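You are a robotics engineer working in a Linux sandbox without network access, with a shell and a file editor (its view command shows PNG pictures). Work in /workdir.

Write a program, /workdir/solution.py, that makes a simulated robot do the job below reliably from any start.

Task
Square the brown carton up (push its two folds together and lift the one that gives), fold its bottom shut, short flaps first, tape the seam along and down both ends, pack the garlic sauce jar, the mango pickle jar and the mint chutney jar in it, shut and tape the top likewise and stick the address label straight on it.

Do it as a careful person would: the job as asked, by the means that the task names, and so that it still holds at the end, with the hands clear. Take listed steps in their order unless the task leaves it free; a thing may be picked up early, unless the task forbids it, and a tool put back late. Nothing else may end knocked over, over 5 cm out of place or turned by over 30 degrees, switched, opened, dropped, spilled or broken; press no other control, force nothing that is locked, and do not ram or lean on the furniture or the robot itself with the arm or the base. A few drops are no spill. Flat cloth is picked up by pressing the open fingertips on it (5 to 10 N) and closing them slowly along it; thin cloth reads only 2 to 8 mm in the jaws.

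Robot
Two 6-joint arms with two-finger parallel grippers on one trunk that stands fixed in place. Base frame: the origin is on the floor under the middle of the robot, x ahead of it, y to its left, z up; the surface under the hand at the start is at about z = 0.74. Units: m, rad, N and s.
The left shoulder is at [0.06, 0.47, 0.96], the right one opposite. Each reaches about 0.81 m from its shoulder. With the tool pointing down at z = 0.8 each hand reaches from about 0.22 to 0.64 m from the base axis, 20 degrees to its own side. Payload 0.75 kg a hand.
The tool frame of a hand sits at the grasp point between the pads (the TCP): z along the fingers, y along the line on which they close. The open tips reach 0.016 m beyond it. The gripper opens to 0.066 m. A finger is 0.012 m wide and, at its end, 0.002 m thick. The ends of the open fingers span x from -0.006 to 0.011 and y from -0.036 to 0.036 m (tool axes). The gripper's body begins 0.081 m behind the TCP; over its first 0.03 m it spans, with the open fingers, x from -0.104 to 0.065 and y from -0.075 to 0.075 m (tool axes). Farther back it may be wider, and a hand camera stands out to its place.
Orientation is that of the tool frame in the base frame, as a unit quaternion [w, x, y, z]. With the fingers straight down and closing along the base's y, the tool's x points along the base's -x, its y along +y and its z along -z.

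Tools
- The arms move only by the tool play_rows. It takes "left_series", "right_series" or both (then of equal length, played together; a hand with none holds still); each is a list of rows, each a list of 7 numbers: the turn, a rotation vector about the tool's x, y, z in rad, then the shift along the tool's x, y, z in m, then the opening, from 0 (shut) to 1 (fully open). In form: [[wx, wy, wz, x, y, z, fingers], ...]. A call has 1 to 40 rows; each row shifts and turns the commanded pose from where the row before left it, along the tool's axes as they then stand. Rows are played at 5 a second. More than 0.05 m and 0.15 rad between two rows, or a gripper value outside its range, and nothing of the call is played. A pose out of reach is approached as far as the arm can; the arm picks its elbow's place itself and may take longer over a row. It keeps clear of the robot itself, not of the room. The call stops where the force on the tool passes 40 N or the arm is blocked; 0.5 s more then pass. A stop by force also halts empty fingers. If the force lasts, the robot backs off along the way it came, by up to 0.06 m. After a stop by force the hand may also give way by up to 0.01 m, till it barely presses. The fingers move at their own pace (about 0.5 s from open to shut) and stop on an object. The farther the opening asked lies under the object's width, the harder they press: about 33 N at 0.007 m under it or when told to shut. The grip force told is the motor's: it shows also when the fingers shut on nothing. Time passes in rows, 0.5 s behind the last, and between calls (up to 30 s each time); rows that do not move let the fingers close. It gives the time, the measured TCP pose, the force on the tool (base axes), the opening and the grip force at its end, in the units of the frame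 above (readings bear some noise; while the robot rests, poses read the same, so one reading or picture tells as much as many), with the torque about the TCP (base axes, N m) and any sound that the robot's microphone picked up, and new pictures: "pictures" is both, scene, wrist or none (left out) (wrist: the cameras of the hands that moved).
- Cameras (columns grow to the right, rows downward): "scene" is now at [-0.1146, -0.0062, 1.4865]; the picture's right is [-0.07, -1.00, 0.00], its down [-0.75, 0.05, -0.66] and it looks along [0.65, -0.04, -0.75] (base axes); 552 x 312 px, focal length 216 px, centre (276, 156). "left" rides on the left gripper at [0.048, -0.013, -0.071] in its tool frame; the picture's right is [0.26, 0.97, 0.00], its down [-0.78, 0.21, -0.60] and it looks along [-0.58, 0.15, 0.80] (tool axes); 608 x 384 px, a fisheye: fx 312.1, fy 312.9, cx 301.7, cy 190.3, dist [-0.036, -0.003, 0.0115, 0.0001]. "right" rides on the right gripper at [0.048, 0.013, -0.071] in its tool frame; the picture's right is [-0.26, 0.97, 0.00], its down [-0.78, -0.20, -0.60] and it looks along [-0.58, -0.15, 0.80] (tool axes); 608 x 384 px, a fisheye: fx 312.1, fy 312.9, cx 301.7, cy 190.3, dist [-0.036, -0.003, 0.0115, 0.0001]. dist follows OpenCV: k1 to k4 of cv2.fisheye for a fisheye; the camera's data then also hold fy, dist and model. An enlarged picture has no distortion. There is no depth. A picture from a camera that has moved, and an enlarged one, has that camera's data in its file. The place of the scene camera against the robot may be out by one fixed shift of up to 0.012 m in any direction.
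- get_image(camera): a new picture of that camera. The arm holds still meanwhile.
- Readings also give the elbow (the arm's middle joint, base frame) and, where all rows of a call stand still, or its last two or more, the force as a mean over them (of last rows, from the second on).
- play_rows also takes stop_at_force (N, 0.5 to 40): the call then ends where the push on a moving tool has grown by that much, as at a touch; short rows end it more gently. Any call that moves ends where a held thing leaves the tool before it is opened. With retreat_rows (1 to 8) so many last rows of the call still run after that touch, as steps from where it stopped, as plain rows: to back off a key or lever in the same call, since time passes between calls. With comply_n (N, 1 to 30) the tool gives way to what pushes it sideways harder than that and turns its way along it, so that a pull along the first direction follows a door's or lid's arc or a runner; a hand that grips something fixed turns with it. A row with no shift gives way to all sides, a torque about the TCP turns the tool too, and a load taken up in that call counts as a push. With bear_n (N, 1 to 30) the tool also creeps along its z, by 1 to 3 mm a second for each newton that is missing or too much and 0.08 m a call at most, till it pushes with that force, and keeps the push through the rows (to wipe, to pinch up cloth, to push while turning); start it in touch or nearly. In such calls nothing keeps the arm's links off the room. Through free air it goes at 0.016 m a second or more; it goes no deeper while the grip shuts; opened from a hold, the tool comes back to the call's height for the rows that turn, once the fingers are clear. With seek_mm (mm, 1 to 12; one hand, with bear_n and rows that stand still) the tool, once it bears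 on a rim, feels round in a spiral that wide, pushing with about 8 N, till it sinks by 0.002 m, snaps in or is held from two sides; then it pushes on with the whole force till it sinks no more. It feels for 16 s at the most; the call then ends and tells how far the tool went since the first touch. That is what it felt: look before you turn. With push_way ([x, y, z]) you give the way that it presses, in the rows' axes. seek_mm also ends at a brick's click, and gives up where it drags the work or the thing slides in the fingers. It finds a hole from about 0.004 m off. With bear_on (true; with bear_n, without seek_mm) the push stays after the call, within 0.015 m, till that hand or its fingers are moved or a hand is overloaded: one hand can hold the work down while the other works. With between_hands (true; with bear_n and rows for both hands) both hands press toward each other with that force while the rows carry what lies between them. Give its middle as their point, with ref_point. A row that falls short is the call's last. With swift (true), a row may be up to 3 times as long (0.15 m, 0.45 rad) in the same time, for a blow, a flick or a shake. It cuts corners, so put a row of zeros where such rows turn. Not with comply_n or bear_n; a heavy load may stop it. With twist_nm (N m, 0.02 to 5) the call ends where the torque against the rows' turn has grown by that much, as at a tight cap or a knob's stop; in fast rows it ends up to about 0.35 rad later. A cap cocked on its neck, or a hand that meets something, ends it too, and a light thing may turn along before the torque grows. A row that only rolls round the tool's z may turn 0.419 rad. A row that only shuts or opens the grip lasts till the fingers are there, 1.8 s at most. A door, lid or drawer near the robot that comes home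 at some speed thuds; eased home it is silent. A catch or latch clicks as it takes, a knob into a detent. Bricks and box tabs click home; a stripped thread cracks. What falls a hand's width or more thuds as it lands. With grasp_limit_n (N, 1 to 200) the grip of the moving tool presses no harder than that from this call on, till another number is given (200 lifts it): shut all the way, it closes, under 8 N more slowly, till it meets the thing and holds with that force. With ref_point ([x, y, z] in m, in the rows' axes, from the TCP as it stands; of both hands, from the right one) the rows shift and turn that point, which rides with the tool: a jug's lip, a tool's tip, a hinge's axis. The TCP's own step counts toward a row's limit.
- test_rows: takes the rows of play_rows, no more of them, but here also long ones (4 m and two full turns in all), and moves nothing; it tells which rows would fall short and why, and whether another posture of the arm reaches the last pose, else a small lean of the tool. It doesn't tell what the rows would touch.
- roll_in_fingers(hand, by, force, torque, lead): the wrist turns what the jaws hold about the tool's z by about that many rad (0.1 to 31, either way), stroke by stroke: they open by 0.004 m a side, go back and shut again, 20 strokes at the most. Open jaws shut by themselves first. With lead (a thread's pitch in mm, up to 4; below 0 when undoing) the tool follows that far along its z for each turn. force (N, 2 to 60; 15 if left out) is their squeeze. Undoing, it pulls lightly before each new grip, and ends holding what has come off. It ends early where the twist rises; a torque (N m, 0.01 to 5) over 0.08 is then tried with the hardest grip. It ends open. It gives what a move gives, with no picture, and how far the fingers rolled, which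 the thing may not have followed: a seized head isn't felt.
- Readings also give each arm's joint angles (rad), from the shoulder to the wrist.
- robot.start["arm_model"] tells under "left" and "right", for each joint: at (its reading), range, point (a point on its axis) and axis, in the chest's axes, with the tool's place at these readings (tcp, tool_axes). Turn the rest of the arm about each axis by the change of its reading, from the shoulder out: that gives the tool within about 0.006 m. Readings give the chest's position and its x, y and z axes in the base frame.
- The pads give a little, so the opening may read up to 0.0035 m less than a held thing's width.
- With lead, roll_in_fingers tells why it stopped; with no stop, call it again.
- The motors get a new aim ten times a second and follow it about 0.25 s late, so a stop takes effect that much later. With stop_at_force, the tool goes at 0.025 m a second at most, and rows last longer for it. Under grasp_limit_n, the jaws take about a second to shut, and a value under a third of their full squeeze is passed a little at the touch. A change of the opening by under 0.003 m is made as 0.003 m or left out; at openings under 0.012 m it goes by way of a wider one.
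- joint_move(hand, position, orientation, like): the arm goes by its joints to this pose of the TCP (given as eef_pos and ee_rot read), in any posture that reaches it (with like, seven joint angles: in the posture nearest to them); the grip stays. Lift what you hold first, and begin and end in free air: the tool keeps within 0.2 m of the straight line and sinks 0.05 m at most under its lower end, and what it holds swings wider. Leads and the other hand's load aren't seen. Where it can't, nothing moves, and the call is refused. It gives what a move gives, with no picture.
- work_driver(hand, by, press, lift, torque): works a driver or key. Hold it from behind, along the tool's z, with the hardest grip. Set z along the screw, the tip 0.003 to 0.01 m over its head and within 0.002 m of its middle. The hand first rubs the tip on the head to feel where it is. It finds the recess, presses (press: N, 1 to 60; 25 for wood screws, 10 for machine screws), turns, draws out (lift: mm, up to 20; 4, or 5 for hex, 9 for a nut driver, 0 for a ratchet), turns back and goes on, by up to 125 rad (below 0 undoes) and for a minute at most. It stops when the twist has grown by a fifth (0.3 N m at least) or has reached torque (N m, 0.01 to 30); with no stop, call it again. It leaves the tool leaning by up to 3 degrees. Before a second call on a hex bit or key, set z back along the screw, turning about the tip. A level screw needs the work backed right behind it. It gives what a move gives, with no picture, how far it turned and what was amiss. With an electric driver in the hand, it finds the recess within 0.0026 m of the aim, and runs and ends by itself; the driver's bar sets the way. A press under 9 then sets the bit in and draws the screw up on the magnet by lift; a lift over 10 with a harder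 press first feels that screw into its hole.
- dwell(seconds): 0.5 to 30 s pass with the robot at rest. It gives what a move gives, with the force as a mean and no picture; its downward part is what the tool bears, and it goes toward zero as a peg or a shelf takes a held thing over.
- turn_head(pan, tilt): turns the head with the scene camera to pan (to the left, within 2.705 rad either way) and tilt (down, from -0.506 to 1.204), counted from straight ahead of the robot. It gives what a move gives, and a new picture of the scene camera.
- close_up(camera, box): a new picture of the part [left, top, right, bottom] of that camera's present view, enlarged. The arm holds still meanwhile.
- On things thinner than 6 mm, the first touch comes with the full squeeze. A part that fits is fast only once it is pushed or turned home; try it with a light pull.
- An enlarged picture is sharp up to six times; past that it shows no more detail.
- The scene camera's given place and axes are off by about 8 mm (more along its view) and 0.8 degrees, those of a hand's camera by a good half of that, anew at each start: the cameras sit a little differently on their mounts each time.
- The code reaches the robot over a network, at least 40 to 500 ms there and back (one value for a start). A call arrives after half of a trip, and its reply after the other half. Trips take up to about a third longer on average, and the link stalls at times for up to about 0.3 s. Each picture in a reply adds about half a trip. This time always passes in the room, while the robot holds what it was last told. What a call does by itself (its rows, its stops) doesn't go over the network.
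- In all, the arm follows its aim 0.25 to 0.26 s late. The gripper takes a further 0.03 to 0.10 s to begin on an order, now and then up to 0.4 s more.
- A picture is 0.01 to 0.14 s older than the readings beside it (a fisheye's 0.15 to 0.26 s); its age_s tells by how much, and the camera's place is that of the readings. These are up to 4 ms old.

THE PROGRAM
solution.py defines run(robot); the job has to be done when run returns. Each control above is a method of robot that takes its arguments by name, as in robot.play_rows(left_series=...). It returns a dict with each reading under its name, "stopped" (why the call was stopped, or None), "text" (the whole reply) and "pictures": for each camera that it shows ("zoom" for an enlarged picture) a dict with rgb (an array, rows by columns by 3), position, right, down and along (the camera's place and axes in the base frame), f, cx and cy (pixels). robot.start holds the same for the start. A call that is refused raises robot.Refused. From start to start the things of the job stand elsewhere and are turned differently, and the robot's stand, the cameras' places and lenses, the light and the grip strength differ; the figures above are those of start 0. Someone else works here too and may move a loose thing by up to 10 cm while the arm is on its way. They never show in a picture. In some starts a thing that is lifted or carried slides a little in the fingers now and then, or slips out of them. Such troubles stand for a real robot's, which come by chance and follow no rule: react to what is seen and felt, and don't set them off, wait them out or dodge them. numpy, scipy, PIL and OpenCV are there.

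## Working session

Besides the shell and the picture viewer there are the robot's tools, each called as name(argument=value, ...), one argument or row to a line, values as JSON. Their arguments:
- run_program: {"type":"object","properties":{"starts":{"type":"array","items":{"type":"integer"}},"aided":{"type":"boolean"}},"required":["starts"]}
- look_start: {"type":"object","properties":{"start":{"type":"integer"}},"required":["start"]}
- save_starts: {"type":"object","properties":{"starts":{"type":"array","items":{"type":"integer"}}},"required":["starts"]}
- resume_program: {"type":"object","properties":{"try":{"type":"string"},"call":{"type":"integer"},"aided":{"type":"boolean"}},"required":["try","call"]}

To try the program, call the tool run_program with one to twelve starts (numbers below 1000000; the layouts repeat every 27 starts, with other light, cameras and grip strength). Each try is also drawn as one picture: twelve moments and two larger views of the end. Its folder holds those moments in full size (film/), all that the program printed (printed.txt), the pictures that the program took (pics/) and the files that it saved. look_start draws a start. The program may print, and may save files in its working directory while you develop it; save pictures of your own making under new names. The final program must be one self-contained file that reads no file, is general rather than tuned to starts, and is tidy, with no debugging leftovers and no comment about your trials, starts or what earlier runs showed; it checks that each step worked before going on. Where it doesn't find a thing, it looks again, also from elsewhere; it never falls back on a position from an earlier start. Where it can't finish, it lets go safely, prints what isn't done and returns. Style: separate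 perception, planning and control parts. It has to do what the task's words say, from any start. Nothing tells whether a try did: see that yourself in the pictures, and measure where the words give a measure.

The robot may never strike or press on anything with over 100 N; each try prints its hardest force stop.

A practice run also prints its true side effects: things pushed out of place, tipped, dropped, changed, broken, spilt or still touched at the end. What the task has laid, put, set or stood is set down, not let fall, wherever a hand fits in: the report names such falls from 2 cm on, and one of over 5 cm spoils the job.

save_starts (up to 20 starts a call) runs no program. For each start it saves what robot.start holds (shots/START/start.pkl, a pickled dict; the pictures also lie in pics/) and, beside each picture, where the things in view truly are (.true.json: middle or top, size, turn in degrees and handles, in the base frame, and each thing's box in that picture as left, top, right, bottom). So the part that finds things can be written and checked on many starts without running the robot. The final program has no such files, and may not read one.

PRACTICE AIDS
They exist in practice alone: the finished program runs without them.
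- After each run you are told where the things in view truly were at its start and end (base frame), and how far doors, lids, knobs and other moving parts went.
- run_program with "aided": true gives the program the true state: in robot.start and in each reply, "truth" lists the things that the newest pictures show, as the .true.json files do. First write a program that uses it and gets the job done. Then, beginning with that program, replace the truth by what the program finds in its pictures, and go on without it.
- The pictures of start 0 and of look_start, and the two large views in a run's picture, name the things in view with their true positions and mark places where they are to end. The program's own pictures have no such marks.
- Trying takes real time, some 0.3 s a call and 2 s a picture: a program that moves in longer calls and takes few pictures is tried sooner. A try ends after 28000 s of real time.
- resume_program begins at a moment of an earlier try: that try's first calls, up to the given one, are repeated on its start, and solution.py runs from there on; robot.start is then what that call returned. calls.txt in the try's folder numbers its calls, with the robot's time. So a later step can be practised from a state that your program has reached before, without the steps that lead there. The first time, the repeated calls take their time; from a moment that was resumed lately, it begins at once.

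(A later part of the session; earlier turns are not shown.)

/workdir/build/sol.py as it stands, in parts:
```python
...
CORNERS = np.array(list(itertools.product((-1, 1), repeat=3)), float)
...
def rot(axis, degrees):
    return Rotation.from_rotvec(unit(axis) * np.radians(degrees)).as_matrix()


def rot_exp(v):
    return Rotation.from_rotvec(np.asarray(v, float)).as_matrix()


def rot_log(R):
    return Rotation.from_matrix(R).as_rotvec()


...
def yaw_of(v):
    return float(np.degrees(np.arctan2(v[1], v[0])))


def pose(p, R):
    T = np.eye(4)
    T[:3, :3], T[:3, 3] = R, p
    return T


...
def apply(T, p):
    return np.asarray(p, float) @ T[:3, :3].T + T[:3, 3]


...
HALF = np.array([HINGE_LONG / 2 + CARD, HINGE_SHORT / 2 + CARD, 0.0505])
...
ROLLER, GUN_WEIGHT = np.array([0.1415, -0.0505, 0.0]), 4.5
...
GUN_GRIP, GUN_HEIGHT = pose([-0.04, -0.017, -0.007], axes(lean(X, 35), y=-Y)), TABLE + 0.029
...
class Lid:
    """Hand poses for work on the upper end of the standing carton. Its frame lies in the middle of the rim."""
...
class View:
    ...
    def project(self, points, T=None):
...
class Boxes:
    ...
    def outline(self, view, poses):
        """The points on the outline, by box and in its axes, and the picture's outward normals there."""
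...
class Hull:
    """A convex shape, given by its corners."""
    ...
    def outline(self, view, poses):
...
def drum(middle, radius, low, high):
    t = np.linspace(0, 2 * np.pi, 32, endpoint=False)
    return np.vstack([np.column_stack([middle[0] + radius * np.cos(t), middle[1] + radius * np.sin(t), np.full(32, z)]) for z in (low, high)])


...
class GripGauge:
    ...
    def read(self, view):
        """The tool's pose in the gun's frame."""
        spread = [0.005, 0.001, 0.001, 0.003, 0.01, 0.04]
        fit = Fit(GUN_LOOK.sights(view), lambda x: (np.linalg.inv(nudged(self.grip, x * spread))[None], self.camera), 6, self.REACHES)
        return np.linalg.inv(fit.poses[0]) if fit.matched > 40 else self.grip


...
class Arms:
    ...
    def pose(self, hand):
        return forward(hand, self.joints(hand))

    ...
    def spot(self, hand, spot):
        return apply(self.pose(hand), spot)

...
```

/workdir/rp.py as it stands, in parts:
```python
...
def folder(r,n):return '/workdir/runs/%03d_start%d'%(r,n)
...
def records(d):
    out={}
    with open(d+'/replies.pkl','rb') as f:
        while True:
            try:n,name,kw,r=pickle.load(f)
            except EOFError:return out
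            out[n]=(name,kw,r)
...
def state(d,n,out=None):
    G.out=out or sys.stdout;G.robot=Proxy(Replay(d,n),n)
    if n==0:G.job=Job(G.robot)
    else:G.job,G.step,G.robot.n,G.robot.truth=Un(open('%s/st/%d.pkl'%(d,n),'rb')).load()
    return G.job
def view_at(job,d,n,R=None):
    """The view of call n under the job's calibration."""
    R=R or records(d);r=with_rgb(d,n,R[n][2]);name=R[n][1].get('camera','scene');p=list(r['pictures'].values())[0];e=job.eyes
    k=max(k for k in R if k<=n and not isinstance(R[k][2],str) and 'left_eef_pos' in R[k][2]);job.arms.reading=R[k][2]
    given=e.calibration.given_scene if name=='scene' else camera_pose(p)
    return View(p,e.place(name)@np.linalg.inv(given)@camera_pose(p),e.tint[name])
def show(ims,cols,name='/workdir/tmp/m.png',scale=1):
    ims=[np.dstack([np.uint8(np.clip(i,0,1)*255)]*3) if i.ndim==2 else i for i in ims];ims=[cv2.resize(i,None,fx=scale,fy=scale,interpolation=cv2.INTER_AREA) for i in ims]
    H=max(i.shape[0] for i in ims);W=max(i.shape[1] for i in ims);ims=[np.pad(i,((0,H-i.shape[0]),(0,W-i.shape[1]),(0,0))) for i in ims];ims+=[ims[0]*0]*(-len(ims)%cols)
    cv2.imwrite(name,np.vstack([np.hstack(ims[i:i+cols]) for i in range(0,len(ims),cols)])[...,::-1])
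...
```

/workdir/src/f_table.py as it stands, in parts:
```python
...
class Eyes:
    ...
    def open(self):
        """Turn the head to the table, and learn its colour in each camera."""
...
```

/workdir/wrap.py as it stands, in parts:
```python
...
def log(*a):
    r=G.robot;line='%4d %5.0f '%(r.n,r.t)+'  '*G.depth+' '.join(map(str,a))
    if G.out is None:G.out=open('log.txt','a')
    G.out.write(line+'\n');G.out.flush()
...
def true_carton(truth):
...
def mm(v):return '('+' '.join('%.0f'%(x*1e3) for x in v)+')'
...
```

```bash
cd /workdir; cat > tmp/r7.py <<'E'
import sys;sys.path.insert(0,'/workdir')
from rp import *
r,n,a,b=map(int,sys.argv[1:5]);d=folder(r,n);R=records(d)
st=max(k for k in map(lambda f:int(f[:-4]),os.listdir(d+'/st')) if k<=a);job=state(d,st);lid=Lid(job.table.carton);Ti=np.linalg.inv(lid.T)
last=None
for k in range(a,b+1):
    name,kw,rep=R[k]
    if isinstance(rep,str) or name!='play_rows':continue
    job.arms.reading=rep;t=rep.get('truth',[]);tc=true_carton(t);gun=[x for x in t if x['name']=='red tape gun']
    T=job.arms.pose('right');G_=T@np.linalg.inv(GUN_GRIP);ro=apply(Ti@G_,ROLLER)
    s='%d %s%s read%s g%.1f F%s'%(k,'L'*('left_series' in kw),'R'*('right_series' in kw),mm(ro),rep['right_finger_gap']*1e3,np.round(Ti[:3,:3]@rep['right_wrist_force']).astype(int))
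    if 'left_series' in kw:s+=' left'+mm(apply(Ti,job.arms.spot('left',[0,0,TIP])))
    if tc:
        D=Ti@tc[0];s+=' box%s y%.1f t%.1f %s'%(mm(D[:3,3]+HALF[2]*Z),(yaw_of(D[:3,0])+90)%180-90,np.degrees(np.arccos(min(1,abs(D[2,2])))),' '.join('%s%d'%kv for kv in sorted(tc[2].items()) if kv[1]>5))
    if gun:s+=' gun%s'%mm(apply(Ti,gun[0]['centre'])-apply(Ti,G_[:3,3]))
    print(s,*re.findall(r'heard: (.*)',rep['text']))
E
python3 tmp/r7.py 85 219 228 268
```

```text
229 LR read(160 -6 23) g21.8 F[-17 -15 -11] left(-63 3 99) box(1 -4 -0) y-1.3 t0.4 bb43 fb42 lb86 rb86 gun(1 -4 -2)
230 R read(160 -4 25) g21.8 F[4 3 3] box(1 -4 -0) y-1.3 t0.4 bb43 fb42 lb86 rb86 gun(1 -3 -1)
231 L read(159 -4 25) g21.8 F[3 3 2] left(-58 -1 98) box(1 -4 -0) y-1.3 t0.4 bb43 fb42 lb86 rb86 gun(2 -3 -1)
232 L read(159 -4 25) g21.8 F[1 1 0] left(-59 -0 96) box(1 -4 -0) y-1.3 t0.4 bb43 fb42 lb86 rb86 gun(2 -3 -1)
234 L read(159 -4 24) g21.8 F[1 1 1] left(-59 -0 95) box(1 -4 -0) y-1.3 t0.4 bb43 fb42 lb86 rb86 gun(2 -3 -2)
235 L read(160 -4 23) g21.8 F[0 0 0] left(-64 1 5) box(-2 -2 2) y-0.7 t0.9 bb89 fb90 lb90 rb90 gun(1 -3 -1)
237 R read(142 -9 -53) g21.8 F[0 1 1] box(-2 -2 2) y-0.8 t1.0 bb90 fb90 lb90 rb90 gun(2 -3 -1)
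239 R read(118 -9 -51) g21.8 F[19 16 -5] box(-2 -2 2) y-0.8 t1.0 bb90 fb90 lb90 rb90 gun(2 -3 -1)
240 R read(117 -10 -52) g21.8 F[19 15 -5] box(-2 -2 2) y-0.8 t1.0 bb90 fb90 lb90 rb90 gun(2 -3 -2)
241 R read(115 -10 -50) g22.0 F[12  9 -7] box(-2 -2 2) y-0.8 t1.0 bb90 fb90 lb90 rb90 gun(2 -3 -1)
242 R read(114 -12 -31) g22.0 F[  7   4 -12] box(-3 -2 2) y-0.6 t1.2 bb90 fb90 lb90 rb90 gun(2 -3 -1)
243 R read(114 -12 -30) g22.0 F[  8   3 -10] box(-3 -2 2) y-0.6 t1.2 bb90 fb90 lb90 rb90 gun(2 -3 -1) rip
244 R read(112 -11 -10) g22.1 F[  4  -1 -14] box(-3 -2 2) y-0.6 t1.2 bb90 fb90 lb90 rb90 gun(2 -3 -1)
245 R read(112 -11 -9) g22.1 F[  5  -1 -13] box(-3 -2 2) y-0.6 t1.2 bb90 fb90 lb90 rb90 gun(2 -3 -2)
246 R read(112 -11 -9) g22.1 F[  5   1 -13] box(-3 -2 2) y-0.6 t1.2 bb90 fb90 lb90 rb90 gun(2 -3 -1)
247 R read(138 -7 -1) g22.0 F[17 16 -1] box(-3 -2 2) y-0.6 t1.2 bb90 fb90 lb90 rb90 gun(3 -3 -2)
248 R read(130 -7 25) g21.8 F[14 16  0] box(-3 -2 2) y-0.6 t1.0 bb90 fb90 lb90 rb90 gun(3 -2 -2)
249 R read(107 -7 26) g21.8 F[ 9 17  1] box(-3 -2 2) y-0.6 t1.0 bb90 fb90 lb90 rb90 gun(2 -2 -1)
250 R read(114 -13 7) g21.8 F[2 3 4] box(-3 -2 2) y-0.6 t0.9 bb90 fb90 lb90 rb90 gun(2 -2 -1)
251 R read(115 -17 1) g21.8 F[4 2 3] box(-3 -2 2) y-0.6 t0.9 bb90 fb90 lb90 rb90 gun(1 -2 -2)
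252 R read(115 -21 -3) g21.8 F[3 1 3] box(-3 -2 2) y-0.6 t1.0 bb90 fb90 lb90 rb90 gun(1 -1 -2)
253 R read(103 -22 -5) g22.7 F[12 18  1] box(-3 -2 2) y-0.5 t1.0 bb90 fb90 lb90 rb90 gun(4 -2 -1) rip
254 R read(89 -23 -3) g23.9 F[11 14 -3] box(-3 -2 2) y-0.5 t1.2 bb90 fb90 lb90 rb90 gun(6 -1 2)
255 R read(89 -25 -4) g24.1 F[7 5 1] box(-3 -3 2) y-0.6 t1.2 bb90 fb90 lb90 rb90 gun(7 -1 1)
256 R read(87 -26 -5) g24.2 F[7 3 0] box(-3 -3 2) y-0.6 t1.2 bb90 fb90 lb90 rb90 gun(7 -1 3)
257 R read(64 -23 2) g26.2 F[ 7 12 -1] box(-5 -3 -0) y-0.5 t0.5 bb90 fb90 lb90 rb90 gun(10 -1 5)
258 R read(64 -23 2) g26.0 F[ 8 12 -1] box(-5 -3 -0) y-0.5 t0.5 bb90 fb90 lb90 rb90 gun(9 -1 4)
259 R read(64 -24 1) g26.0 F[ 8 12 -1] box(-5 -3 -0) y-0.5 t0.5 bb90 fb90 lb90 rb90 gun(9 -1 5)
260 L read(55 -23 2) g26.0 F[ 4 10  1] left(-62 -2 95) box(-13 0 -0) y-1.1 t0.4 bb87 fb53 lb89 rb90 gun(10 -1 5)
261 L read(54 -23 3) g26.0 F[3 8 0] left(-447 329 153) box(-13 0 -1) y-1.1 t0.0 bb87 fb53 lb89 rb90 gun(10 -1 4)
263 R read(-13 -18 9) g26.0 F[ 3  0 -9] box(-75 6 -1) y-1.1 t0.1 bb86 fb53 lb89 rb90 gun(10 -0 3)
264 R read(-14 -18 9) g25.9 F[3 0 5] box(-75 6 -1) y-1.2 t0.1 bb86 fb52 lb89 rb90 gun(10 -0 3)
265 R read(-14 -19 9) g25.9 F[ 3 -5  6] box(-76 6 -1) y-1.2 t0.1 bb86 fb52 lb89 rb90 gun(10 0 3)
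266 R read(-28 -18 5) g25.9 F[ 5 -2  4] box(-89 8 -1) y-2.7 t0.1 bb86 fb50 lb89 rb90 gun(10 -0 5)
267 R read(-29 -20 5) g25.9 F[ 5 -3  4] box(-89 7 -1) y-2.9 t0.1 bb86 fb50 lb89 rb90 gun(10 -0 4)
268 R read(-29 -20 5) g25.9 F[ 4 -4  4] box(-89 7 -1) y-2.9 t0.1 bb86 fb50 lb89 rb90 gun(10 -1 3)
```

```bash
cd /workdir; python3 - <<'E'
import sys;sys.path.insert(0,'/workdir')
from rp import *
R=records(folder(85,219))
for k in (225,237,253):
    print([t for t in R[k][2]['truth'] if 'gun' in t['name'] or 'tape' in t['name']])
print(R[253][2]['text'][:1500])
E
grep -n "class GripGauge" -A62 src/e_see.py
```

```text
[{'name': 'red tape gun', 'centre': [0.438, -0.394, 0.769], 'size': [0.307, 0.125, 0.058], 'yaw': -14.0, 'tilt': 0, 'foot_top_z': [0.74, 0.798], 'handles': [[0.343, -0.388, 0.769]]}]
[{'name': 'red tape gun', 'centre': [0.591, -0.283, 0.956], 'size': [0.307, 0.125, 0.058], 'yaw': 132.0, 'tilt': 94, 'foot_top_z': [0.79, 1.121], 'handles': [[0.61, -0.308, 1.045]]}]
[{'name': 'red tape gun', 'centre': [0.484, -0.2, 1.055], 'size': [0.307, 0.125, 0.058], 'yaw': -34.0, 'tilt': 91, 'foot_top_z': [0.889, 1.221], 'handles': [[0.447, -0.174, 1.139]]}]
time_s: 475.7
left_eef_pos: [0.3329, -0.0685, 0.9276]
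left_ee_rot: [0.108, 0.892, -0.302, 0.318]
left_wrist_force: [1.6, -0.3, 18.3]
left_torque: [-0.56, -0.03, -0.22]
left_finger_gap: 0.0647
left_grasp_force: 0.1
left_joint angles: [1.213, 0.562, 0.0, 1.347, 2.595, -0.703, 0.887]
left_elbow: [0.134, 0.273, 1.182]
right_eef_pos: [0.4673, -0.1778, 1.0845]
right_ee_rot: [0.412, -0.471, 0.777, 0.072]
right_wrist_force: [20.6, 6.7, 0.8]
right_torque: [-0.5, -0.17, 0.04]
right_finger_gap: 0.0227
right_grasp_force: 23.7
right_joint angles: [0.583, -0.017, 0.0, 1.744, 0.19, 0.565, -0.623]
right_elbow: [0.1051, -0.4398, 1.2609]
right joints allow a turn about the tool's z of: [3.665, -2.443]
chest position: [-0.0001, -0.0001, 0.9601]
chest axes: [[1.0, 0.0, 0.0001], [0.0, 1.0, 0.0], [-0.0001, 0.0, 1.0]]
head pan, tilt: [-0.101, 0.899]
heard: rip
352:class GripGauge:
353-    """Tells how the gun lies in the hand, by comparing the hand camera's views with one from when that was known."""
354-
355-    REACHES = (40, 25, 14, 8, 5, 4)
356-
357-    def __init__(self, view, mount, grip):
358-        fit = Fit(GUN_LOOK.sights(view), lambda x: (np.linalg.inv(grip)[None], nudged(mount, x * np.repeat([0.004, 0.02], 3))), 6, self.REACHES)
359-        self.camera, self.grip = view.T if fit.matched > 40 else mount, grip
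360-
361-    def read(self, view):
362-        """The tool's pose in the gun's frame."""
363-        spread = [0.005, 0.001, 0.001, 0.003, 0.01, 0.04]
364-        fit = Fit(GUN_LOOK.sights(view), lambda x: (np.linalg.inv(nudged(self.grip, x * spread))[None], self.camera), 6, self.REACHES)
365-        return np.linalg.inv(fit.poses[0]) if fit.matched > 40 else self.grip
366-
367-
368-def search_carton(view, carton, within, turns):
369-    """Where a carton of this shape fills the brown of a view best, and how well."""
370-    K, score = search(view, view.like(BROWN, 0.22), carton.but(K=np.eye(4)).corners(), carton.K, turns, within)
371-    return carton.but(K=K), score
372-
373-
374-def fit_carton(view, carton, off=0.02):
375-    """The carton whose outline matches the view, from one that is this far off; also the share of the outline that is found."""
376-    def state(x):
377-        flaps = dict(lower=carton.lower + 2 * x[4:8] * (min(carton.lower) < 45), upper=carton.upper + 4 * x[8:]) if len(x) > 4 else {}
378-        return carton.but(K=slid(carton.K, x[:3] * [0.02, 0.02, 0.2]), square=carton.square + 8 * x[3] * (carton.square != FLAT), **flaps).rested()
379-
380-    sight = Sight(view, Boxes(carton.panels()[1]), view.brown)
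381-    fit = Fit([sight], lambda x: (state(x).panels()[0], view.T), 12 if carton.stands() else 4, narrowing(view, carton.middle(), off))
382-    return state(fit.x).but(lower=carton.lower), fit.share
383-
384-
385-def find_flaps(view, carton):
386-    """The carton with its upper flaps where the corrugation shows on their ends. Where none shows, an end is turned away or hidden."""
387-    grain = np.sqrt(np.maximum(cv2.cornerMinEigenVal(np.log(np.exp(view.light) + 12), 5), 0))
388-    ridges = np.tanh(cv2.morphologyEx(grain, cv2.MORPH_TOPHAT, np.ones((13, 13), np.uint8)) / 0.12)
389-    end = np.linspace([-0.9, 0, 1], [0.9, 0, 1], 30)
390-
391-    def support(side, angle):
392-        poses, halves = carton.folded(side, angle).panels()
393-        points = apply(poses[8 + side], end * halves[8 + side])
394-        rays, others = points - view.T[:3, 3], np.arange(12) != 8 + side
395-        lengths, pixels = np.linalg.norm(rays, axis=1), view.project(points)
396-        rays /= lengths[:, None]
397-        seen = view.inside(pixels) & (first_hit(view.T[:3, 3], rays, poses[others], halves[others]) > lengths)
398-        facing = -rays @ poses[8 + side, :3, 2]
399-        score = (view.sample(ridges, pixels) * (facing > 0.05) - 0.35 * np.clip(facing / 0.3, 0.4 * (facing > 0.05), 1)) * seen
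400-        return score.mean() - 0.002 * abs(angle - expected[side])
401-
402-    expected = carton.upper
403-    for side in (NEAR, FAR, LEFT, RIGHT) * 2:
404-        carton = carton.folded(side, max(np.arange(-8, 91, 2.0), key=lambda angle: support(side, angle)))
405-    return carton
406-
407-
408-def match_carton(view, carton):
409-    """The carton that matches a view, with its upper flaps if it stands, and the share of its outline that is found."""
410-    carton, share = fit_carton(view, carton)
411-    if carton.stands():
412-        return fit_carton(view, find_flaps(view, carton), 0.008)
413-    return fit_carton(view, carton.but(square=FLAT).rested(), 0.008) if carton.square < 8 else (carton, share)
414-
```

```bash
cd /workdir; cat >> wrap.py <<'E'
def true_gun(truth,near):
    """The gun's true pose, from its truth record and a pose near it."""
    t=[t for t in truth if t['name']=='red tape gun']
    if not t:return None
    t=t[0];box=CORNERS*np.array(t['size'])/2
    from scipy.optimize import least_squares
    def at(x):return pose(x[:3],near[:3,:3]@rot_exp(x[3:]))
    def res(x):
        T=at(x);z=apply(T,box)[:,2]
        return np.r_[(x[:3]-t['centre'])/3e-4,(apply(T,[-0.0935,-0.0172,0])-t['handles'][0])/3e-4,(np.array([z.min(),z.max()])-t['foot_top_z'])/3e-4,(np.degrees(np.arccos(T[2,2]))-t['tilt'])/.3,((yaw_of(T[:3,0])-t['yaw']+180)%360-180)*np.hypot(*T[:2,0])/.3]
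    s=least_squares(res,np.r_[t['centre'],0,0,0]);return at(s.x)
E
cat > tmp/r7.py <<'E'
import sys;sys.path.insert(0,'/workdir')
from rp import *
r,n,a,b=map(int,sys.argv[1:5]);d=folder(r,n);R=records(d)
st=max(k for k in map(lambda f:int(f[:-4]),os.listdir(d+'/st')) if k<=a);job=state(d,st);lid=Lid(job.table.carton);Ti=np.linalg.inv(lid.T)
for k in range(a,b+1):
    name,kw,rep=R[k]
    if isinstance(rep,str) or name!='play_rows' or 'right_series' not in kw:continue
    job.arms.reading=rep;t=rep.get('truth',[]);tc=true_carton(t)
    T=job.arms.pose('right');G_=T@np.linalg.inv(GUN_GRIP);ro=apply(Ti@G_,ROLLER);TG=true_gun(t,G_)
    s='%d read%s g%.1f'%(k,mm(ro),rep['right_finger_gap']*1e3)
    if TG is not None:
        D=np.linalg.inv(G_)@TG;s+=' gun d%s r%s'%(mm(D[:3,3]),np.degrees(rot_log(D[:3,:3])).round(1))
        if tc:
            K=tc[0] if tc[0][2,2]>0 else tc[0]@pose([0,0,0],rot(X,180));s+=' roller'+mm(apply(np.linalg.inv(K)@TG,ROLLER)-HALF[2]*Z)
    print(s,*re.findall(r'heard: (.*)',rep['text']))
E
python3 tmp/r7.py 85 219 224 254
```

```text
224 read(357 -162 -140) g49.7 gun d(-5 -7 -2) r[-0.2  0.3 -1.8] roller(360 -163 -140)
225 read(358 -163 -140) g22.0 gun d(-5 -6 -2) r[-0.2  0.5 -2.4] roller(361 -164 -140)
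227 read(347 -168 23) g21.8 gun d(-4 -5 -3) r[-0.2  5.6 -0.6] roller(354 -161 2)
229 read(160 -6 23) g21.8 gun d(1 2 3) r[ 0.2  6.2 -0.2] roller(160 14 23)
230 read(160 -4 25) g21.8 gun d(1 2 3) r[ 1.3  6.4 -0.8] roller(159 18 27)
237 read(142 -9 -53) g21.8 gun d(1 2 3) r[ 0.3  6.6 -0.1] roller(145 9 -58)
239 read(118 -9 -51) g21.8 gun d(1 3 3) r[ 0.2  6.3 -0.2] roller(121 8 -57)
240 read(117 -10 -52) g21.8 gun d(0 2 3) r[ 0.3  6.4 -0.2] roller(121 7 -57)
241 read(115 -10 -50) g22.0 gun d(0 2 3) r[0.3 6.5 0.8] roller(120 7 -58)
242 read(114 -12 -31) g22.0 gun d(0 2 3) r[0.5 6.7 0.9] roller(120 6 -39)
243 read(114 -12 -30) g22.0 gun d(0 2 3) r[0.4 6.7 1.3] roller(121 6 -39) rip
244 read(112 -11 -10) g22.1 gun d(-0 2 3) r[-0.7  6.3  2. ] roller(121 4 -20)
245 read(112 -11 -9) g22.1 gun d(1 3 3) r[0.  6.3 1.6] roller(120 5 -19)
246 read(112 -11 -9) g22.1 gun d(0 3 3) r[-0.7  6.3  2. ] roller(121 4 -19)
247 read(138 -7 -1) g22.0 gun d(1 3 3) r[1.2 6.7 1.1] roller(147 11 -9)
248 read(130 -7 25) g21.8 gun d(1 3 2) r[-3.4  6.6  1.1] roller(139 8 18)
249 read(107 -7 26) g21.8 gun d(1 2 2) r[0.9 6.8 0.3] roller(114 12 21)
250 read(114 -13 7) g21.8 gun d(1 2 2) r[2.6 6.7 0.4] roller(120 7 2)
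251 read(115 -17 1) g21.8 gun d(2 1 2) r[ 1.6  6.8 -0.1] roller(119 3 -5)
252 read(115 -21 -3) g21.8 gun d(2 1 1) r[0.2 6.7 0. ] roller(120 -2 -9)
253 read(103 -22 -5) g22.7 gun d(2 4 2) r[0.8 6.6 4. ] roller(120 -4 -11) rip
254 read(89 -23 -3) g23.9 gun d(0 7 1) r[-1.7  5.6  8. ] roller(120 -8 -5)
```

```bash
cd /workdir; sed -n '1,351p' src/e_see.py
```

```text
from d_plan import *

# ======================================================================
# Perception: pictures
# ======================================================================

# Tints: the logarithms of red over green and of green over blue, less those of the table.
GREEN_TABLE, WHITE, BROWN, ORANGE, RED = (0.0, 0.0), (0.15, -0.06), (0.34, 0.26), (0.52, 0.8), (1.14, 0.05)
LIDS = {"garlic sauce jar": (0.37, 0.96), "mango pickle jar": (1.39, 0.11), "mint chutney jar": (-0.51, 0.43)}


def camera_pose(picture):
    R = np.column_stack([picture["right"], picture["down"], picture["along"]])
    return pose(picture["position"], Rotation.from_matrix(R).as_matrix())


def log_colours(picture):
    return np.log(cv2.GaussianBlur(np.asarray(picture["rgb"], np.float32), (0, 0), 0.7) + 6)


def table_tint(pictures):
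    """The table's colour for one camera: the greenest of what fills much of these pictures."""
    log = np.vstack([log_colours(picture)[::3, ::3].reshape(-1, 3) for picture in pictures])
    ratios = log[:, :2] - log[:, 1:]
    lit = ratios[(log[:, 1] > 4.2) & (ratios[:, 1] > -0.05)]
    tint = np.median(lit[lit[:, 0] <= np.percentile(lit[:, 0], 12)], axis=0)
    return np.median(lit[np.abs(lit - tint).sum(axis=1) < 0.08], axis=0)


class View:
    """A picture, the pose of the camera that took it, and the tints in it."""

    def __init__(self, picture, T, table):
        self.rgb, self.T = np.asarray(picture["rgb"]), T
        self.f = np.array([picture["f"], picture.get("fy") or picture["f"]])
        self.centre = np.array([picture["cx"], picture["cy"]]) - 0.5
        self.dist = picture["dist"] if picture.get("model") == "fisheye" else None
        log = log_colours(picture)
        self.light = log[..., 1]
        self.tint = (log[..., :2] - log[..., 1:] - table).astype(np.float32)
        self.dark = (log.max(axis=2) < 4.0).astype(np.float32)
        self.brown = np.clip((self.tint.sum(axis=2) - 0.03) / 0.49, 0, 1)

    def like(self, tint, within):
        """1 where the picture has this tint, falling through a half at this distance from it."""
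        return np.clip(1.5 - np.linalg.norm(self.tint - np.float32(tint), axis=2) / within, 0, 1)

    def red(self):
        return np.clip((self.tint[..., 0] - self.tint[..., 1] - 0.2) / 0.6, 0, 1)

    def white(self, share=0.7):
        """1 where the picture has no colour and is as bright as the paper in it, falling through a half at this share of that."""
        plain = self.like(WHITE, 0.25)
        paper = np.percentile(self.light * (plain > 0.5), 99.5)
        return np.clip(0.5 + (np.exp(self.light - paper) - share) / (1 - share), 0, 1) * plain

    def _bend(self, t):
        k, s = self.dist, t * t
        return 1 + s * (k[0] + s * (k[1] + s * (k[2] + s * k[3])))

    def project(self, points, T=None):
        T = self.T if T is None else T
        p = (np.asarray(points, float) - T[:3, 3]) @ T[:3, :3]
        if self.dist is None:
            return self.centre + self.f * p[..., :2] / np.maximum(p[..., 2:], 1e-3)
        r = np.linalg.norm(p[..., :2], axis=-1, keepdims=True) + 1e-12
        t = np.arctan2(r, p[..., 2:])
        return self.centre + self.f * p[..., :2] * t * self._bend(np.minimum(t, 1.5)) / r

    def rays(self, pixels):
        v = (np.asarray(pixels, float) - self.centre) / self.f
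        z = np.ones_like(v[..., :1])
        if self.dist is not None:
            t = d = np.linalg.norm(v, axis=-1, keepdims=True) + 1e-12
            for _ in range(6):
                t = d / self._bend(t)
            v, z = v / d * np.sin(t), np.cos(t)
        return np.concatenate([v, z], -1) @ self.T[:3, :3].T

    def on_level(self, pixels, height):
        v = self.rays(pixels)
        return self.T[:3, 3] + v * (height - self.T[2, 3]) / np.minimum(v[..., 2:], -1e-3)

    def inside(self, pixels, margin=2):
        return ((pixels >= margin) & (pixels < np.array(self.rgb.shape[1::-1]) - 1 - margin)).all(axis=-1)

    def sample(self, image, pixels):
        grid = pixels.reshape(-1, pixels.shape[-2], 2).astype(np.float32)
        values = cv2.remap(image.astype(np.float32), grid[..., 0], grid[..., 1], cv2.INTER_LINEAR, borderMode=cv2.BORDER_CONSTANT)
        return values.reshape(pixels.shape[:-1])

    def scale(self, point):
        """Pixels to the metre at a point."""
        return self.f[0] / np.linalg.norm(point - self.T[:3, 3])


# ======================================================================
# Perception: fitting shapes to pictures
# ======================================================================

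def placed(poses, owner, points):
    return np.einsum("nij,nj->ni", poses[owner, :3, :3], points) + poses[owner, :3, 3]


def first_hit(origin, rays, poses, halves):
    """How far each ray goes till it meets a box; infinite if it meets none."""
    start = np.einsum("bji,bj->bi", poses[:, :3, :3], origin - poses[:, :3, 3])[:, None]
    way = rays @ poses[:, :3, :3] + 1e-12
    a, b = (-halves[:, None] - start) / way, (halves[:, None] - start) / way
    near, far = np.minimum(a, b).max(axis=2), np.maximum(a, b).min(axis=2)
    return np.where((near <= far) & (near > 0), near, np.inf).min(axis=0)


class Boxes:
    """A shape made of boxes, each with a pose of its own, and points along their edges."""

    def __init__(self, halves, step=0.007):
        owner, points, ways = [], [], []
        for i, half in enumerate(halves):
            for axis, s, t in itertools.product(range(3), (-1, 1), (-1, 1)):
                n = int(2 * half[axis] / step) * int(half[axis] > 0.005)
                p = np.tile(half * np.roll([0, s, t], axis), (n, 1))
                p[:, axis] = half[axis] * (2 * (np.arange(n) + 0.5) / max(n, 1) - 1)
                owner += [i] * n
                points.append(p)
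                ways.append(np.tile(np.eye(3)[axis], (n, 1)))
        self.halves, self.owner, self.points, self.ways = halves, np.array(owner), np.vstack(points), np.vstack(ways)

    def edges(self, view, poses, which=slice(None)):
        """The edge points in the room and in the picture, and the edges' normals there."""
        world = placed(poses, self.owner[which], self.points[which])
        pixels = view.project(world)
        tangent = view.project(placed(poses, self.owner[which], self.points[which] + 0.001 * self.ways[which])) - pixels
        return world, pixels, tangent[:, ::-1] * [1, -1] / (np.linalg.norm(tangent, axis=1, keepdims=True) + 1e-9)

    def outline(self, view, poses):
        """The points on the outline, by box and in its axes, and the picture's outward normals there."""
        _, pixels, normal = self.edges(view, poses)

        def solid(k, which):
            return np.isfinite(first_hit(view.T[:3, 3], view.rays(pixels[which] + k * normal[which]), poses, self.halves))

        keep = np.flatnonzero(view.inside(pixels))
        behind = solid(-0.3, keep)
        on_outline = behind != solid(0.3, keep)
        keep, behind = keep[on_outline], behind[on_outline]
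        normal[keep] *= np.where(behind, 1, -1)[:, None]
        keep = keep[solid(-4, keep) & ~solid(4, keep)]
        return self.owner[keep], self.points[keep], normal[keep]


class Hull:
    """A convex shape, given by its corners."""

    def __init__(self, corners):
        self.corners = np.asarray(corners, float)

    def outline(self, view, poses):
        eye = np.linalg.inv(poses[0]) @ view.T
        rays = self.corners - eye[:3, 3]
        rays /= np.linalg.norm(rays, axis=1, keepdims=True)
        flat = rays @ axes(rays.mean(axis=0), x=eye[:3, 0])
        a = self.corners[cv2.convexHull(np.float32(1000 * flat[:, :2] / np.maximum(flat[:, 2:], 0.02)), returnPoints=False)[:, 0]]
        ways = np.roll(a, -1, axis=0) - a
        counts = (np.linalg.norm(ways, axis=1) / 0.003).astype(int) + 1
        side = np.repeat(np.arange(len(a)), counts)
        points = a[side] + ways[side] * np.concatenate([(np.arange(n) + 0.5) / n for n in counts])[:, None]
        pixels = view.project(apply(poses[0], points))
        tangent = view.project(apply(poses[0], points + 0.01 * ways[side])) - pixels
        keep = view.inside(pixels)
        normal = tangent[:, ::-1] * [1, -1] / (np.linalg.norm(tangent, axis=1, keepdims=True) + 1e-9)
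        return np.zeros(keep.sum(), int), points[keep], normal[keep]


def brick(middle, size):
    return CORNERS * np.asarray(size) / 2 + middle


def rounded(middle, size, radius):
    ball = np.array([unit(v) for v in itertools.product((0, 0.5, 1), repeat=3) if any(v)])
    return np.vstack([middle + corner * (np.asarray(size) / 2 - radius + radius * ball) for corner in CORNERS])


def drum(middle, radius, low, high):
    t = np.linspace(0, 2 * np.pi, 32, endpoint=False)
    return np.vstack([np.column_stack([middle[0] + radius * np.cos(t), middle[1] + radius * np.sin(t), np.full(32, z)]) for z in (low, high)])


class Sight:
    """A shape in a view, the mask that shows it there, and the places where its outline has been found."""

    def __init__(self, view, shape, mask, dark_hides=True):
        self.view, self.shape, self.mask, self.dark_hides = view, shape, mask, dark_hides
        self.hidden = self.sought = 0

    def match(self, poses, reach):
        view = self.view
        owner, points, normal = self.shape.outline(view, poses)
        self.sought, self.hidden, self.found = len(owner), 0, (owner, points, normal, np.zeros(0))
        if not self.sought:
            return
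        pixels, steps = view.project(placed(poses, owner, points)), np.arange(-reach - 4, reach + 5)
        line = pixels[:, None] + steps[:, None] * normal[:, None]
        mask, seen = view.sample(self.mask, line), view.inside(line)
        fall = mask[:, 2:-6] + mask[:, 3:-5] - mask[:, 5:-3] - mask[:, 6:-2]
        good = (mask[:, :-8] > 0.7) & (mask[:, 8:] < 0.5) & seen[:, :-8] & seen[:, 8:]
        if self.dark_hides:
            light = view.sample(view.light, line)
            good &= (light[:, 8:] > light[:, :-8] - 0.6) & (light[:, 8:] > 3.9)
        score = fall * good * (1 - 0.5 * np.abs(steps[4:-4]) / reach)
        best, row = np.clip(score.argmax(axis=1), 1, 2 * reach - 1), np.arange(self.sought)
        before, peak, after = (fall[row, best + k] for k in (-1, 0, 1))
        offset = best - reach + np.clip((after - before) / (2 * np.maximum(2 * peak - before - after, 1e-3)), -1, 1)
        found = score[row, best] > 0.3
        self.found = owner[found], points[found], normal[found], ((pixels * normal).sum(axis=1) + offset)[found]

    def errors(self, poses, camera):
        owner, points, normal, goal = self.found
        return (self.view.project(placed(poses, owner, points), camera) * normal).sum(axis=1) - goal


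def gauss_newton(misfit, x, rounds=3):
    """Lessen misfit(x), errors in standard deviations with outliers among them, and x itself. Also gives the normal matrix."""
    for _ in range(rounds):
        errors = misfit(x)
        slopes = np.column_stack([(misfit(x + d) - errors) / 1e-3 for d in np.eye(len(x)) * 1e-3])
        weighted = slopes.T / (1 + (errors / 2) ** 2)
        normal = weighted @ slopes + np.eye(len(x))
        x = x - np.linalg.solve(normal, weighted @ errors + x)
    return x, normal


class Fit:
    """Finds the numbers x, each about 0 +- 1, with which build(x), the shapes' poses and the camera's, match the sights best."""

    def __init__(self, sights, build, count, reaches):
        def misfit(x, spread=1.0):
            poses, camera = build(x)
            return np.concatenate([sight.errors(poses, camera) for sight in sights]) / spread

        self.x = np.zeros(count)
        for reach in reaches:
            poses, sights[0].view.T = build(self.x)
            for sight in sights:
                sight.match(poses, int(reach))
            self.x, self.normal = gauss_newton(lambda x: misfit(x, max(reach / 4, 0.7)), self.x)
        self.poses, sights[0].view.T = build(self.x)
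        self.errors = misfit(self.x)
        self.matched = int((np.abs(self.errors) < 2).sum())
        self.share = self.matched / max(sum(sight.sought for sight in sights), 1)


def nudged(T, x):
    """A pose shifted by the first three numbers and turned about its origin by the last three."""
    return pose(T[:3, 3] + x[:3], rot_exp(x[3:6]) @ T[:3, :3])


def slid(T, x):
    """A pose shifted on its level by the first two numbers and turned about the vertical by the third."""
    return nudged(T, np.array([x[0], x[1], 0, 0, 0, x[2]]))


def narrowing(view, point, distance):
    """How far to seek an outline, in pixels and round by round, that may be this far off."""
    return np.geomspace(max(view.scale(point) * distance, 4), 3.5, 5)


def fit_on_level(sights, T, off=0.012):
    """The pose of a thing that stands or lies within this distance of the pose T, and the fit."""
    view = sights[0].view
    fit = Fit(sights, lambda x: (slid(T, x * [0.02, 0.02, 0.2])[None], view.T), 3, narrowing(view, T[:3, 3], off))
    return fit.poses[0], fit


def silhouette(view, pieces, T, shrink=1.0):
    """A mask of convex pieces, given by their corners in the frame T."""
    image = np.zeros((np.array(view.rgb.shape[:2]) / shrink).astype(int), np.uint8)
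    for corners in pieces:
        pixels = (view.project(apply(T, corners)) + 0.5) / shrink - 0.5
        cv2.fillConvexPoly(image, cv2.convexHull(np.int32(np.round(np.clip(pixels, -3000, 3000) * 8))), 1, shift=3)
    return image


def search(view, mask, pieces, T, turns, within=1.0):
    """Where on its level, within a distance of T and turned from it by one of these angles, a thing fills the mask best. Also how well."""
    shrink = max(view.scale(T[:3, 3]) / 250, 1.0)
    small = cv2.resize(mask, tuple((np.array(mask.shape[::-1]) / shrink).astype(int)), interpolation=cv2.INTER_AREA)
    origin = view.project(T[:3, 3])
    grid = (np.dstack(np.meshgrid(np.arange(small.shape[1]), np.arange(small.shape[0]))) + 0.5) * shrink - 0.5
    places = view.on_level(grid, T[2, 3])
    far = np.linalg.norm(places - T[:3, 3], axis=2) > within
    best = (-np.inf, T)
    for turn in turns:
        U = turned(T, rot(Z, turn), T[:3, 3])
        inner = silhouette(view, pieces, U, shrink)
        rim = cv2.dilate(inner, np.ones((7, 7), np.uint8)) - inner
        if not inner.any() or not rim.any():
            continue
        kernel = np.float32(inner / inner.sum() - 0.7 * rim / rim.sum())
        anchor = np.clip(np.round((origin + 0.5) / shrink - 0.5), 0, np.array(small.shape[::-1]) - 1).astype(int)
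        score = np.where(far, -1, cv2.filter2D(small, -1, kernel, anchor=tuple(anchor.tolist()), borderType=cv2.BORDER_CONSTANT))
        at = np.unravel_index(score.argmax(), score.shape)
        if score[at] > best[0]:
            best = (float(score[at]), pose(places[at], U[:3, :3]))
    return best[1], best[0]


# ======================================================================
# Perception: the things of the job
# ======================================================================

class Look:
    """How a thing looks: its convex pieces in its own frame, and the mask of a view that shows them."""

    def __init__(self, name, pieces, mask, turns=True, share=0.5):
        self.name, self.pieces, self.mask, self.turns, self.share = name, pieces, mask, turns, share
        self.size = np.abs(np.vstack(pieces)).max()

    def sights(self, view):
        mask = self.mask(view)
        return [Sight(view, Hull(corners), mask, dark_hides=False) for corners in self.pieces]

    def find(self, view, T, within, turn):
        """Its pose within this distance and this turn of T, or None."""
        turns = np.linspace(-turn, turn, 2 * (turn // 7) + 1) if self.turns else [0]
        U, score = search(view, self.mask(view), self.pieces, T, turns, within)
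        if score < 0.4:
            return None
        U, fit = fit_on_level(self.sights(view), U)
        return None if fit.share < self.share else U if self.turns else pose(U[:3, 3], T[:3, :3])


def closed(mask, size):
    return cv2.morphologyEx(mask, cv2.MORPH_CLOSE, np.ones((size, size), np.uint8))


JAR_LOOKS = {name: Look(name, [drum((0, 0), 0.02, 0.0525, JAR_HEIGHT)], lambda view, tint=tint: view.like(tint, 0.4), turns=False)
             for name, tint in LIDS.items()}
GUN_LOOK = Look("tape gun", [drum((0.0375, 0.0075), 0.037, 0.0228, 0.023), rounded([-0.088, -0.017, 0], (0.129, 0.0205, 0.032), 0.004)], View.red)
LABEL_LOOK = Look("address label", [brick((0, 0, 0), (*LABEL, 0.0002))], lambda view: closed(view.white(), 5))
LEAFLET_LOOK = Look("leaflet", [np.array([[x, y, z] for x, z in ((0, 0), (0.153, 0.265)) for y in (-0.21, 0.21)])],
                    lambda view: closed(view.white(0.86), int(view.f[0] * 0.065)), share=0.15)


def find_edge(view):
    """How far ahead the table begins."""
    xs, green = np.arange(0.15, 0.5, 0.002), view.like(GREEN_TABLE, 0.1) * (1 - view.dark)
    lines = view.sample(green, view.project(np.array([[[x, y, TABLE] for x in xs] for y in np.linspace(-0.3, 0.3, 25)])))
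    return float(np.median(xs[np.cumsum(0.5 - lines, axis=1)[:, :100].argmax(axis=1)]))
```

```bash
cd /workdir; cat > tmp/r8.py <<'E'
import sys;sys.path.insert(0,'/workdir')
from rp import *
def gun_views(r,n):
    d=folder(r,n);R=records(d);L=open(d+'/log.txt').read().split('\n')
    ks=[int(l.split()[0]) for l in L if ' gun_grip ' in l or 'grasp right tape gun' in l]
    ks=[k+1 if R[k][0]!='get_image' else k for k in ks]
    st=max(k for k in map(lambda f:int(f[:-4]),os.listdir(d+'/st')) if k<=ks[0]);job=state(d,st)
    for k in ks:
        v=view_at(job,d,k);T=job.arms.pose('right');t=R[k][2].get('truth') or job.arms.reading['truth'];TG=true_gun(t,T@np.linalg.inv(GUN_GRIP))
        yield k,job,v,T,TG
def overlay(v,TG,col,im=None):
    im=v.rgb.copy() if im is None else im
    for P in GUN_LOOK.pieces+[drum(ROLLER[:2],0.012,-0.025,0.025),drum((0.0347,0.008),0.055,-0.024,0.022)]:
        _,p,_=Hull(P).outline(v,TG[None])
        for x,y in v.project(apply(TG,p)).round().astype(int):im[y,x]=col
    return im
if __name__=='__main__':
    ims=[]
    for k,job,v,T,TG in gun_views(85,int(sys.argv[1])):
        print(k,TG is not None)
        if k in map(int,sys.argv[2:]):ims.append(overlay(v,TG,(0,255,255)))
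    show(ims,2)
E
python3 tmp/r8.py 219 226 238 262 296 | tr '\n' ' '
```

```text
226 True 228 True 236 True 238 True 262 True 287 True 296 True 306 True 333 True 335 True 338 True 359 True 361 True 364 True 391 True 393 True 396 True 420 True 422 True 
```

View /workdir/tmp/m.png

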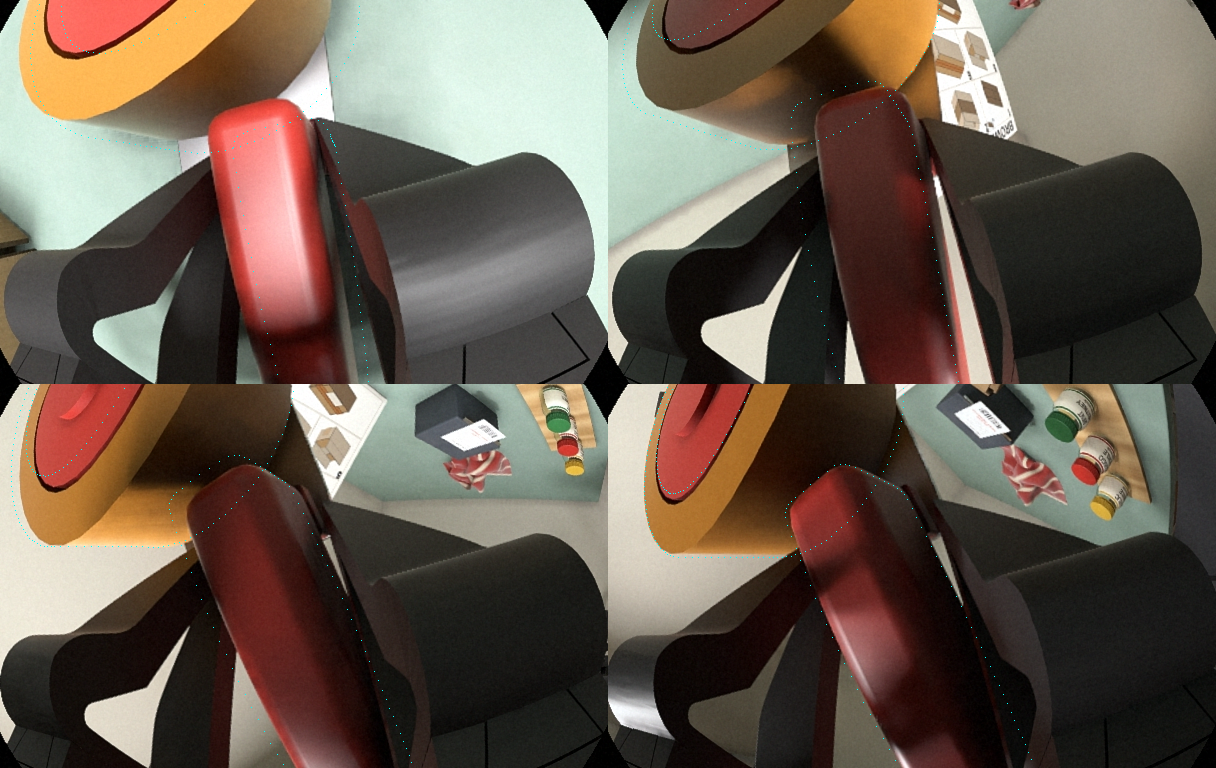

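```bash
cd /workdir; cat > tmp/r9.py <<'E'
import sys;sys.path.insert(0,'/workdir');sys.path.insert(0,'/workdir/tmp')
from r8 import *
def scene_views(r,n):
    d=folder(r,n);R=records(d);L=open(d+'/log.txt').read().split('\n')
    ks=[int(l.split()[0]) for l in L if 'roll_tape 1..2' in l]
    for k in ks:
        k=max(j for j in R if j<k and R[j][0]=='close_up')
        st=max(j for j in map(lambda f:int(f[:-4]),os.listdir(d+'/st')) if j<=k);job=state(d,st)
        v=view_at(job,d,k);T=job.arms.pose('right');t=R[k][2].get('truth') or job.arms.reading['truth'];TG=true_gun(t,T@np.linalg.inv(GUN_GRIP))
        yield k,job,v,T,TG
if __name__=='__main__':
    ims=[]
    for n in (219,242):
        k,job,v,T,TG=next(scene_views(85,n));ims.append(overlay(v,TG,(0,255,255)));print(k,v.rgb.shape,v.f)
    show(ims,2)
E
python3 tmp/r9.py
```

```text
233 (312, 552, 3) [968.5 968.5]
358 (312, 552, 3) [957.6 957.6]
```

View /workdir/tmp/m.png

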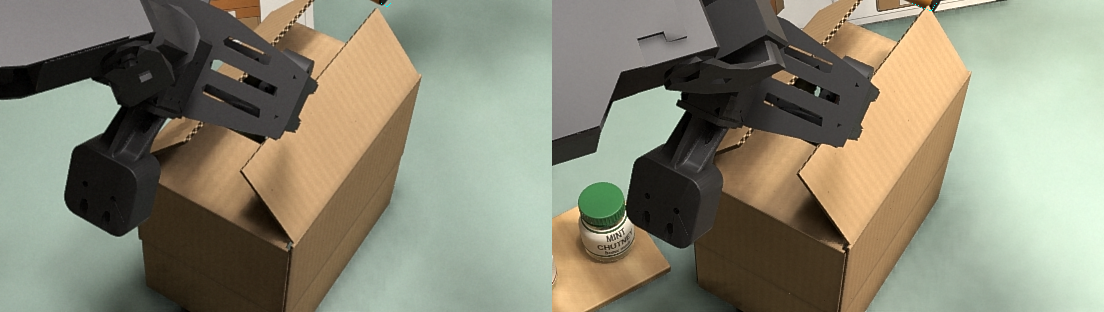

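```bash
cd /workdir; cat > tmp/r10.py <<'E'
import sys;sys.path.insert(0,'/workdir');sys.path.insert(0,'/workdir/tmp')
from r8 import *
for n in (216,217,219,221,223,238,242):
    print('##',n);c=0
    d=folder(85,n);L={int(l.split()[0]):l for l in open(d+'/log.txt') if ' gun_grip ' in l}
    for k,job,v,T,TG in gun_views(85,n):
        c+=1
        if c>6 or TG is None:continue
        G_=T@np.linalg.inv(GUN_GRIP);D=np.linalg.inv(G_)@TG
        print(k,'d%s r%s roller%s'%(mm(D[:3,3]),np.degrees(rot_log(D[:3,:3])).round(1),mm(apply(D,ROLLER)-ROLLER)),'F%.0f'%job.arms.reading['right_grasp_force'],' '.join(L.get(k,'').split()[3:]))
E
python3 tmp/r10.py
```

```text
## 216
293 d(-3 -3 -1) r[-0.4  0.3 -1.1] roller(-4 -6 -1) F24 
295 d(-0 -3 -7) r[-0.8 13.7 -0. ] roller(-4 -4 -39) F24 (-42 -16 -7) beta 35.1 gap 0.0218
302 d(-1 3 -4) r[-0.8 14.1 -0.1] roller(-5 3 -38) F24 (-36 -17 -7) beta 35.0 gap 0.0218
306 d(-1 3 -4) r[-0.3 14.  -0.1] roller(-6 3 -38) F24 (-42 -16 -6) beta 35.4 gap 0.0218
333 d(1 7 -5) r[-2.9 12.9  7.9] roller(3 26 -35) F25 (-41 -16 -4) beta 35.5 gap 0.0240
360 d(0 5 -4) r[-3.9 12.8  9.2] roller(3 28 -33) F24 (-36 -17 -7) beta 35.0 gap 0.0240
## 217
428 d(5 2 -0) r[-0.1  0.2  2.9] roller(7 9 -1) F33 
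430 d(8 -0 -5) r[-1.6  5.8  0.1] roller(7 -0 -18) F33 (-43 -17 -9) beta 37.5 gap 0.0218
435 d(3 4 -7) r[0.6 6.2 0.2] roller(2 5 -23) F33 (-41 -17 -7) beta 35.0 gap 0.0218
439 d(3 4 -7) r[0.6 6.2 0.1] roller(2 4 -23) F33 (-44 -17 -6) beta 37.4 gap 0.0218
462 d(9 4 -10) r[-0.2  8.3  1.1] roller(9 6 -30) F33 (-48 -18 -6) beta 37.1 gap 0.0218
485 d(10 8 -15) r[-2.3 14.9  8.6] roller(11 29 -51) F33 (-41 -17 -7) beta 35.0 gap 0.0238
## 219
226 d(-5 -6 -2) r[-0.2  0.5 -2.4] roller(-7 -12 -3) F24 
228 d(-3 -5 -3) r[-0.2  5.4 -0.6] roller(-5 -7 -16) F24 (-37 -16 -7) beta 36.6 gap 0.0218
236 d(1 1 3) r[ 0.2  6.2 -0.4] roller(-0 0 -13) F24 (-40 -16 -5) beta 36.9 gap 0.0218
238 d(1 2 3) r[ 0.   6.4 -0.4] roller(-0 1 -13) F24 (-40 -16 -5) beta 36.9 gap 0.0218
262 d(-0 11 1) r[-8.3  1.6 12.8] roller(8 43 2) F24 (-44 -19 -2) beta 37.1 gap 0.0260
287 d(-1 11 -2) r[-8.4  1.9 12.6] roller(6 43 -1) F24 (-43 -19 -3) beta 38.9 gap 0.0259
## 221
85 d(-6 -1 -1) r[-0.1  0.6 -1.9] roller(-7 -6 -3) F33 
87 d(-5 0 -1) r[-0.6  3.5 -0.1] roller(-5 0 -9) F33 (-37 -16 -8) beta 36.0 gap 0.0218
284 d(-7 -1 1) r[ 0.3  0.4 -1.3] roller(-8 -4 -1) F33 
286 d(-6 0 2) r[-0.7  0.7 -0.9] roller(-7 -2 1) F33 (-37 -17 -8) beta 34.7 gap 0.0218
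294 d(-2 -0 3) r[ 0.5  1.5 -0.3] roller(-3 -1 -1) F33 (-39 -17 -5) beta 35.7 gap 0.0218
299 d(-1 -1 3) r[ 0.8  1.2 -0.2] roller(-2 -2 -1) F33 (-39 -17 -6) beta 35.4 gap 0.0218
## 223
289 d(11 -2 2) r[ 0.2 -0.5 -0.7] roller(11 -3 3) F33 
291 d(12 -0 -3) r[-0.4  2.7 -0.1] roller(11 -1 -9) F33 (-40 -17 -9) beta 35.8 gap 0.0219
298 d(1 9 -5) r[-0.5  2.5  0. ] roller(1 9 -11) F33 (-42 -17 -8) beta 38.0 gap 0.0219
304 d(1 9 -4) r[-0.9  2.2 -0.6] roller(0 8 -8) F33 (-42 -17 -8) beta 38.0 gap 0.0219
318 d(6 7 -7) r[-0.3  2.  -0. ] roller(6 7 -12) F33 (-40 -17 -9) beta 34.9 gap 0.0219
329 d(8 4 -5) r[0.  2.3 0.3] roller(8 5 -11) F33 (-43 -17 -7) beta 35.0 gap 0.0219
## 238
322 d(2 -1 1) r[-0.1 -0.4 -1.3] roller(1 -4 2) F24 
324 d(4 -0 -7) r[ 0.7 13.1  0.2] roller(0 0 -39) F24 (-41 -17 -8) beta 35.0 gap 0.0220
332 d(5 2 -5) r[-0.6 13.  -0.1] roller(1 2 -36) F24 (-41 -17 -8) beta 35.0 gap 0.0220
337 d(5 2 -6) r[ 0.  13.1 -0.5] roller(1 1 -38) F24 (-41 -17 -8) beta 35.0 gap 0.0220
360 d(3 8 -6) r[-3.4 13.2  7.8] roller(5 26 -36) F24 (-44 -17 -5) beta 36.0 gap 0.0238
385 d(2 7 -4) r[-1.1 13.8  6.7] roller(3 23 -38) F24 (-45 -16 -4) beta 36.0 gap 0.0235
## 242
85 d(-3 1 -0) r[0.1 0.4 0.6] roller(-2 2 -1) F33 
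87 d(-2 1 1) r[0.8 1.1 0.3] roller(-2 2 -2) F33 (-37 -17 -7) beta 35.4 gap 0.0218
352 d(0 1 -1) r[ 0.1  0.3 -1.5] roller(-1 -3 -2) F33 
354 d(2 -1 -4) r[ 1.2  5.1 -0.1] roller(1 -1 -18) F34 (-39 -17 -4) beta 37.6 gap 0.0218
361 d(7 0 -6) r[0.6 5.1 0.1] roller(7 0 -19) F33 (-47 -16 -4) beta 37.1 gap 0.0218
365 d(7 -0 -6) r[-0.   5.5 -0.1] roller(6 -0 -19) F33 (-47 -16 -4) beta 37.5 gap 0.0218/workdir/wrap.py:159: RuntimeWarning: invalid value encountered in arccos
  return np.r_[(x[:3]-t['centre'])/3e-4,(apply(T,[-0.0935,-0.0172,0])-t['handles'][0])/3e-4,(np.array([z.min(),z.max()])-t['foot_top_z'])/3e-4,(np.degrees(np.arccos(T[2,2]))-t['tilt'])/.3,((yaw_of(T[:3,0])-t['yaw']+180)%360-180)*np.hypot(*T[:2,0])/.3]
```

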